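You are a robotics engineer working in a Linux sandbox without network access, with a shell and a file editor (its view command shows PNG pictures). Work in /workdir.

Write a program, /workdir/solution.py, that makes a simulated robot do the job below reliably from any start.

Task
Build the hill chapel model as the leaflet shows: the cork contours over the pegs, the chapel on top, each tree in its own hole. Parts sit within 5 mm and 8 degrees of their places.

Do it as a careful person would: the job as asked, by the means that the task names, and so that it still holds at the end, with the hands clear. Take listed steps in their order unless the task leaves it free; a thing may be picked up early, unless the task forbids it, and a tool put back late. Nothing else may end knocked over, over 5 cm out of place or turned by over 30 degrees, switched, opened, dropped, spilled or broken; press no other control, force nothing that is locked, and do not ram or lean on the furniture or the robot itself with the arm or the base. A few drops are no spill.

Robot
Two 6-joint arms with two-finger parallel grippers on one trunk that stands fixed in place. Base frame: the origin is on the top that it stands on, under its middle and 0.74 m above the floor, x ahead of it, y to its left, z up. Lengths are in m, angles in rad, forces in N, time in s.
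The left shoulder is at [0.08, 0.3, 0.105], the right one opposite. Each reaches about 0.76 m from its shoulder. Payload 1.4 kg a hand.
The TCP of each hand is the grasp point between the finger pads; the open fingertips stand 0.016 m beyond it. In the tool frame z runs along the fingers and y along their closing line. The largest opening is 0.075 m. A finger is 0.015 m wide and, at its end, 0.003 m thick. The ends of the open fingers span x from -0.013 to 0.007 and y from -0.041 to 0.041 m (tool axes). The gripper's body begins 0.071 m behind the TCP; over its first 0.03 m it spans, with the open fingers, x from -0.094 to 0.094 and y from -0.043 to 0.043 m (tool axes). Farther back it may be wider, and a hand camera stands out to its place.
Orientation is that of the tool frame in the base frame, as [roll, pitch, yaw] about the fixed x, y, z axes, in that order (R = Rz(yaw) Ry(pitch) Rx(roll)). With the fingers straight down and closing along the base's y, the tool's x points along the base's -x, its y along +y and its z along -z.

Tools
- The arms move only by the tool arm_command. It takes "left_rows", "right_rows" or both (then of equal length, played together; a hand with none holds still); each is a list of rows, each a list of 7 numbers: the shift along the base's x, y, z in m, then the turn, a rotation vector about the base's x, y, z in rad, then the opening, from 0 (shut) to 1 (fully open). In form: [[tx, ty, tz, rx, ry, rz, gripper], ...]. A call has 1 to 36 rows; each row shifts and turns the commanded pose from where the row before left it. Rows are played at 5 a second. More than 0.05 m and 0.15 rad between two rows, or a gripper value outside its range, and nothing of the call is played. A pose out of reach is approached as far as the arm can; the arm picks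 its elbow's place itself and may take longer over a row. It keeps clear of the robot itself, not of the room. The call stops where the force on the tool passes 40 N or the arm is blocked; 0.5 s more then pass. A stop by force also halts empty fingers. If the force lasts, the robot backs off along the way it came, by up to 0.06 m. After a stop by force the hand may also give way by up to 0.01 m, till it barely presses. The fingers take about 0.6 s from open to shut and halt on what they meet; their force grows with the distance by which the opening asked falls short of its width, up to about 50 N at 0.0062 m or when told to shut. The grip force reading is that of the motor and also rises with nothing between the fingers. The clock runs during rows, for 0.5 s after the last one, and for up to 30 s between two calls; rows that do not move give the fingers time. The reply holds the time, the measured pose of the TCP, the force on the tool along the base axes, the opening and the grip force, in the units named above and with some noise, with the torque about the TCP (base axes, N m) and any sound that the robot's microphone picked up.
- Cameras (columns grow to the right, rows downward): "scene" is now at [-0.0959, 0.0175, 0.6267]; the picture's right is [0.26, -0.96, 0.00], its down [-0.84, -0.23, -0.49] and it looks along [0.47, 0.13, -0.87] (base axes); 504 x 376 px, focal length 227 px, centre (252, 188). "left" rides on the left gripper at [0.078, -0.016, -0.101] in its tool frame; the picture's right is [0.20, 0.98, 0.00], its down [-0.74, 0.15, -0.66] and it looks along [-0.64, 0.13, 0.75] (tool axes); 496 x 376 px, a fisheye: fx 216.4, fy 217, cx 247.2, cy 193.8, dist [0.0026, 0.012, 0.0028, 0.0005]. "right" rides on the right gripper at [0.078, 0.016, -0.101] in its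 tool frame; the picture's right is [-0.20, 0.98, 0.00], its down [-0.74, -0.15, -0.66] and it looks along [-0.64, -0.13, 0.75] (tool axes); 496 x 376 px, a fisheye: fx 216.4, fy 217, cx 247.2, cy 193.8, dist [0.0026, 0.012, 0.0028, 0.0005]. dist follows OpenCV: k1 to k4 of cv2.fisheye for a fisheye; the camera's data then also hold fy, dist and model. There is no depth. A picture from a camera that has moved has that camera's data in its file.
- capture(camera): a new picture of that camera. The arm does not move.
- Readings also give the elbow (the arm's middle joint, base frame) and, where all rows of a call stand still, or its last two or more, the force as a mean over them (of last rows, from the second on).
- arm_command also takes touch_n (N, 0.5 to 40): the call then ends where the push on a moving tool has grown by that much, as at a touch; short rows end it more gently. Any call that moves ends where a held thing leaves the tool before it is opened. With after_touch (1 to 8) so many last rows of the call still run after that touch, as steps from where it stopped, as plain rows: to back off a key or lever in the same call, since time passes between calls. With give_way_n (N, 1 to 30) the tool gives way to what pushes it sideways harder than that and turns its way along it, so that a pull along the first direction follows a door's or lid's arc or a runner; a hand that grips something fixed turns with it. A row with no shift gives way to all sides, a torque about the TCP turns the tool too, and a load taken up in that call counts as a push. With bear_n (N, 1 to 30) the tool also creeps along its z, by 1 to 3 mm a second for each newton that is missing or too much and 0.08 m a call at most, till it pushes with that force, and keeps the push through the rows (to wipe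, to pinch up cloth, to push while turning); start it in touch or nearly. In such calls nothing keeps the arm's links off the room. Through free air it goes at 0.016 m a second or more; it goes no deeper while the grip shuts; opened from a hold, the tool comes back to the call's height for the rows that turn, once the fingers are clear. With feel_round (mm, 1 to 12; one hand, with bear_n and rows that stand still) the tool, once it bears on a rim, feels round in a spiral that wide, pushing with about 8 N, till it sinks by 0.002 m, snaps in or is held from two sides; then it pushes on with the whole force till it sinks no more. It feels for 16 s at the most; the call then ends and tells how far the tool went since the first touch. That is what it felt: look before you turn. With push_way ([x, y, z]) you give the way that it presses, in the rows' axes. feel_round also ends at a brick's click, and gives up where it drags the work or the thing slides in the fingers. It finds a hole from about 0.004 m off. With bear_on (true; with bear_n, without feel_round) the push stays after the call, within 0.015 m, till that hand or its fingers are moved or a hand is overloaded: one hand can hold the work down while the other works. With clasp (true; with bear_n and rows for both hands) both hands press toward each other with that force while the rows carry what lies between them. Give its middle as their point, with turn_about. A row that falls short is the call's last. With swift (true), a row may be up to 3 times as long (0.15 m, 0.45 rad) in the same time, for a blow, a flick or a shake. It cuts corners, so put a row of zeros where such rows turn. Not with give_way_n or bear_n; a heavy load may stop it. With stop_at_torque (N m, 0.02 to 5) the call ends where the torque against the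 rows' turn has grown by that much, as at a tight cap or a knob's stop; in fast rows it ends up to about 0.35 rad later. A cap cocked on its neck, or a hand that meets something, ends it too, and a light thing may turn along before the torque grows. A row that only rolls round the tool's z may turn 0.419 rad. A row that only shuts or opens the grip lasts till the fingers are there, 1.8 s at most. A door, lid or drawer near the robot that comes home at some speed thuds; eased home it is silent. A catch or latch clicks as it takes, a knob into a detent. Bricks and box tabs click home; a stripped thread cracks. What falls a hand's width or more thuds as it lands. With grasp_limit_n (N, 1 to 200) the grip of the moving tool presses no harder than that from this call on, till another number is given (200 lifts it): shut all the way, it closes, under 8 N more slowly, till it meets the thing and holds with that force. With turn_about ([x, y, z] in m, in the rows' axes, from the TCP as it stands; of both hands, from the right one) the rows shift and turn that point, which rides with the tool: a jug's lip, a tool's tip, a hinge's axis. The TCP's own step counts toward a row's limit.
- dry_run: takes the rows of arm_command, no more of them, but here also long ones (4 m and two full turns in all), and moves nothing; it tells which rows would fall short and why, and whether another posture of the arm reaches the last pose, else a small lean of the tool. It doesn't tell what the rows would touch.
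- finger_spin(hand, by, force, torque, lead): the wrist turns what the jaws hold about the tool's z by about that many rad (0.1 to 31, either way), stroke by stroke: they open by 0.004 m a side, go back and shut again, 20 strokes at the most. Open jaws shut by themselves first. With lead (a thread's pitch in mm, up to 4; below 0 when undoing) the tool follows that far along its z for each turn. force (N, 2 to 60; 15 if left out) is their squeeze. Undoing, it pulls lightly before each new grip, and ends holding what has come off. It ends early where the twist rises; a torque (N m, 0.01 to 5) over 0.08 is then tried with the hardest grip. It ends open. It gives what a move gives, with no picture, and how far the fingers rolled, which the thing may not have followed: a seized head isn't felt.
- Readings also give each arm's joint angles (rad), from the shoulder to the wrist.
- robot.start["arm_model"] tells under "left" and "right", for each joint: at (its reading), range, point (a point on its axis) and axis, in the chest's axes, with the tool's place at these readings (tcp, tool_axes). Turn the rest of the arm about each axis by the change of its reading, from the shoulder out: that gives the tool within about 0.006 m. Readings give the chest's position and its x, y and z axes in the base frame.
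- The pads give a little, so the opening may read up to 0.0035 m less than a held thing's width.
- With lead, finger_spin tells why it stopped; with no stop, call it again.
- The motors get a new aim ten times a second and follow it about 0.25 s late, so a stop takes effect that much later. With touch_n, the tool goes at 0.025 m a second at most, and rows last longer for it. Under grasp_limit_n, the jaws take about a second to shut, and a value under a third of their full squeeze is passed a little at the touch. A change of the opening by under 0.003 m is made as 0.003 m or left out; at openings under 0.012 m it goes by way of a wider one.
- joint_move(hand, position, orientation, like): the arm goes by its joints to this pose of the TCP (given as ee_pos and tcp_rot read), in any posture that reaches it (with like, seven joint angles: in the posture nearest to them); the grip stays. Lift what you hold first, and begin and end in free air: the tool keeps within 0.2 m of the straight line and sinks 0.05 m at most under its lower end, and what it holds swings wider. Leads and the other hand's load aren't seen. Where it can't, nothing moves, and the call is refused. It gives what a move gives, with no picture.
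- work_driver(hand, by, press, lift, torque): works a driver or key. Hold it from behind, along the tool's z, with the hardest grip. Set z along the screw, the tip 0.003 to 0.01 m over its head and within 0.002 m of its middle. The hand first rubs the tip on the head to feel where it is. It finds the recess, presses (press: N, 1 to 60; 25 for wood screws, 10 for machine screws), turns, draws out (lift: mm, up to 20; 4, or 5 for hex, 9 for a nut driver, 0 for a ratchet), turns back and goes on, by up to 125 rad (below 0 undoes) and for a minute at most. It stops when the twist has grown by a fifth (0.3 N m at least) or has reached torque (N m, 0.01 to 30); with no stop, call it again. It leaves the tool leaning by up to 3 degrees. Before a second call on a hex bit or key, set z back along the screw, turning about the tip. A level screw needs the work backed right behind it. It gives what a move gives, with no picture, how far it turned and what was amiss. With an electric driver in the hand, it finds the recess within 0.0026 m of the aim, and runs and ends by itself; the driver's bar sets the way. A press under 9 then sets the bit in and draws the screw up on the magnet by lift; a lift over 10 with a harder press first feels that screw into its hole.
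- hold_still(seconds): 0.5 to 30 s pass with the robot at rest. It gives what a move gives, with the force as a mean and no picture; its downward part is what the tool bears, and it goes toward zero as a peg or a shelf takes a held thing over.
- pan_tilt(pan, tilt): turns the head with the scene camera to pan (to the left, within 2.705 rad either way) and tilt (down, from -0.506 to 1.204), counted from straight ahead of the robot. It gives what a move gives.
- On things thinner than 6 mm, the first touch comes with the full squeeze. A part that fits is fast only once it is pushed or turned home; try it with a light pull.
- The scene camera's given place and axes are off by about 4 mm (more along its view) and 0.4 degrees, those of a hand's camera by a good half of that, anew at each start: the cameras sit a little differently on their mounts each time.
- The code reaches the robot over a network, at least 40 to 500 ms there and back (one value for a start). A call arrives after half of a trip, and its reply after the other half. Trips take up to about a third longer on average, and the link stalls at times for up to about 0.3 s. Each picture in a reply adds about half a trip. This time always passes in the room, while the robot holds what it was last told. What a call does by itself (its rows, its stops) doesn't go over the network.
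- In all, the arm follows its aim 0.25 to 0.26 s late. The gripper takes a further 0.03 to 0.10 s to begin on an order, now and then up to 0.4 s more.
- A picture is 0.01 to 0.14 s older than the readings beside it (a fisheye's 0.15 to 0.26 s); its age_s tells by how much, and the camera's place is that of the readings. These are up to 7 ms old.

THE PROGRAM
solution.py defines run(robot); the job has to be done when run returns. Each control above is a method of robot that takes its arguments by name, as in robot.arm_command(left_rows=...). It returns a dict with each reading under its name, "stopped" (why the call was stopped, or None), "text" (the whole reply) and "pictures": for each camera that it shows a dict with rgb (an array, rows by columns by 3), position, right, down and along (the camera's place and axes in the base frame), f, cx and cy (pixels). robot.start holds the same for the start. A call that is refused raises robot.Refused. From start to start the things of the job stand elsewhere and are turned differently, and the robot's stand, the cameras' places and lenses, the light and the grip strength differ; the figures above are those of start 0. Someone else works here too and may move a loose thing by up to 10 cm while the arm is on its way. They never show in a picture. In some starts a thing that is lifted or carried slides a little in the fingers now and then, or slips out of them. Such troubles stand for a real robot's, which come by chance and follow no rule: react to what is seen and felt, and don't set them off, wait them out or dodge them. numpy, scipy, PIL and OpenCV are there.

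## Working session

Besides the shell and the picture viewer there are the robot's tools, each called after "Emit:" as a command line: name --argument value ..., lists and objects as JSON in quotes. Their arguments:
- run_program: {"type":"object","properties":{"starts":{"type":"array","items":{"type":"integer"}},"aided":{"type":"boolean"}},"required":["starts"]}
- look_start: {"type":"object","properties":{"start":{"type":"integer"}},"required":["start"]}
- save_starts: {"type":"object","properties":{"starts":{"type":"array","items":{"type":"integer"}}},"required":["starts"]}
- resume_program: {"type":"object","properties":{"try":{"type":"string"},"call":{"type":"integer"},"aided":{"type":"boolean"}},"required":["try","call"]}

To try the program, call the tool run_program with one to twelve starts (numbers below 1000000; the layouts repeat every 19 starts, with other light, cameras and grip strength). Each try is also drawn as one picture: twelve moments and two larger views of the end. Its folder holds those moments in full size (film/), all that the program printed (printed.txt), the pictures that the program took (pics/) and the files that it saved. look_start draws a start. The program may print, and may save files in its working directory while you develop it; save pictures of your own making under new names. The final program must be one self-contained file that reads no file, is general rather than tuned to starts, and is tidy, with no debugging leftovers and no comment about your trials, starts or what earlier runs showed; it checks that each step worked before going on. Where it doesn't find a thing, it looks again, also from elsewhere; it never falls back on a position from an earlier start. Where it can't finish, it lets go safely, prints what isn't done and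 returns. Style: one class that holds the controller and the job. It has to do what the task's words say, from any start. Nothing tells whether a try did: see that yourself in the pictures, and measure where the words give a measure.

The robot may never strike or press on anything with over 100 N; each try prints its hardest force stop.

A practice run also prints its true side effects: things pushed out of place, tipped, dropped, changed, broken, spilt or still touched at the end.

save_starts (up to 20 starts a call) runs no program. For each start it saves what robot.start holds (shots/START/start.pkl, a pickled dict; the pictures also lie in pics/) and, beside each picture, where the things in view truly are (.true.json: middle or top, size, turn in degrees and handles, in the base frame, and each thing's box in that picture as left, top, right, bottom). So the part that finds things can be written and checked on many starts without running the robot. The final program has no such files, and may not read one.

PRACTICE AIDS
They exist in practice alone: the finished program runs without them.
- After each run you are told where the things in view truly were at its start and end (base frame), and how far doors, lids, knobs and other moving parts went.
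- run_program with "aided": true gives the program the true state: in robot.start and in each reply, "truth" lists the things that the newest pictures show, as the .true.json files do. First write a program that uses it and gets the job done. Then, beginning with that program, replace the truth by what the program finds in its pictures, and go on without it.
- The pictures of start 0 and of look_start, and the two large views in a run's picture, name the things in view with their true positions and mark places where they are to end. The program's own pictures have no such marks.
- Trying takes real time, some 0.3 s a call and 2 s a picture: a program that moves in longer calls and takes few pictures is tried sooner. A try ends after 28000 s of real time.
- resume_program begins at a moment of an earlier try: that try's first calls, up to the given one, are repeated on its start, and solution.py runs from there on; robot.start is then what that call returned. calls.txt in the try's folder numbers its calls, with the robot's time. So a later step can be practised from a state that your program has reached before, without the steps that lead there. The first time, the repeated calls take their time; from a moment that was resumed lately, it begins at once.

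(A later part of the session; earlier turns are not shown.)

View /workdir/v/c59.png

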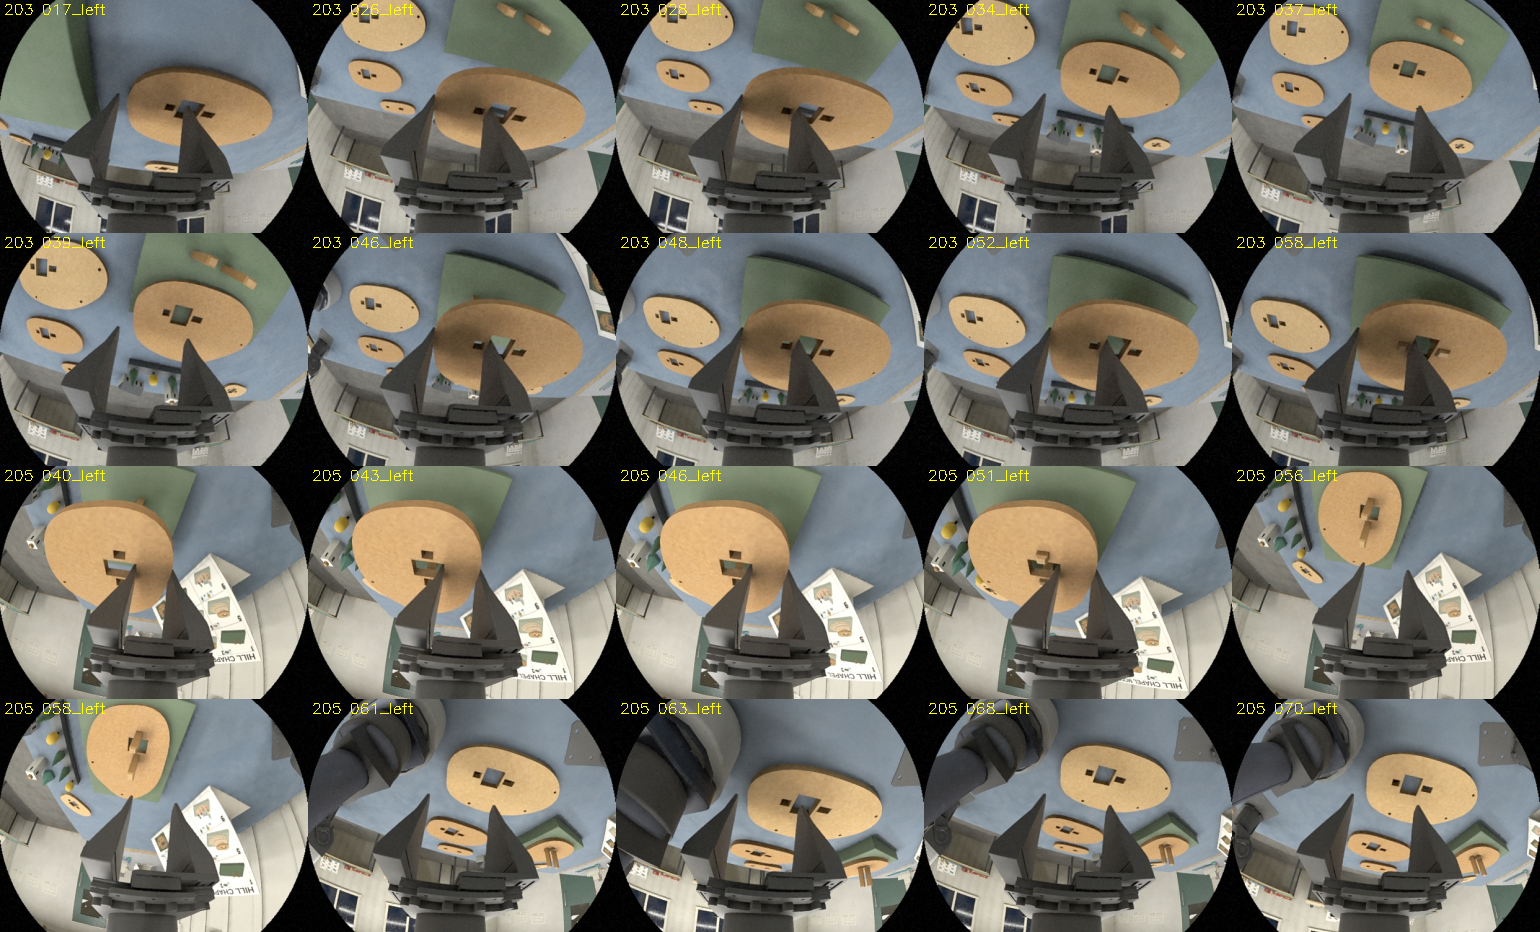

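```bash
cd /workdir; grep -nE 'open\(|pickle|json|truth|imread|imwrite|np\.(load|save)|print\(|^class |^def run|^import |^from ' solution.py; tail -4 solution.py; python3 -m py_compile solution.py && echo compiles
```

```text
7:from itertools import combinations, permutations, product, takewhile
8:from types import SimpleNamespace as Record
10:import cv2
11:import numpy as np
12:from scipy.spatial import ConvexHull
13:from scipy.spatial.transform import Rotation
859:class ChapelBuilder:
1977:            print("The work was broken off:", repr(error))
1982:        print("Not done: " + ", ".join(missing) if missing else "The model is built.")
1985:def run(robot):


def run(robot):
    ChapelBuilder(robot).build()
compiles
```

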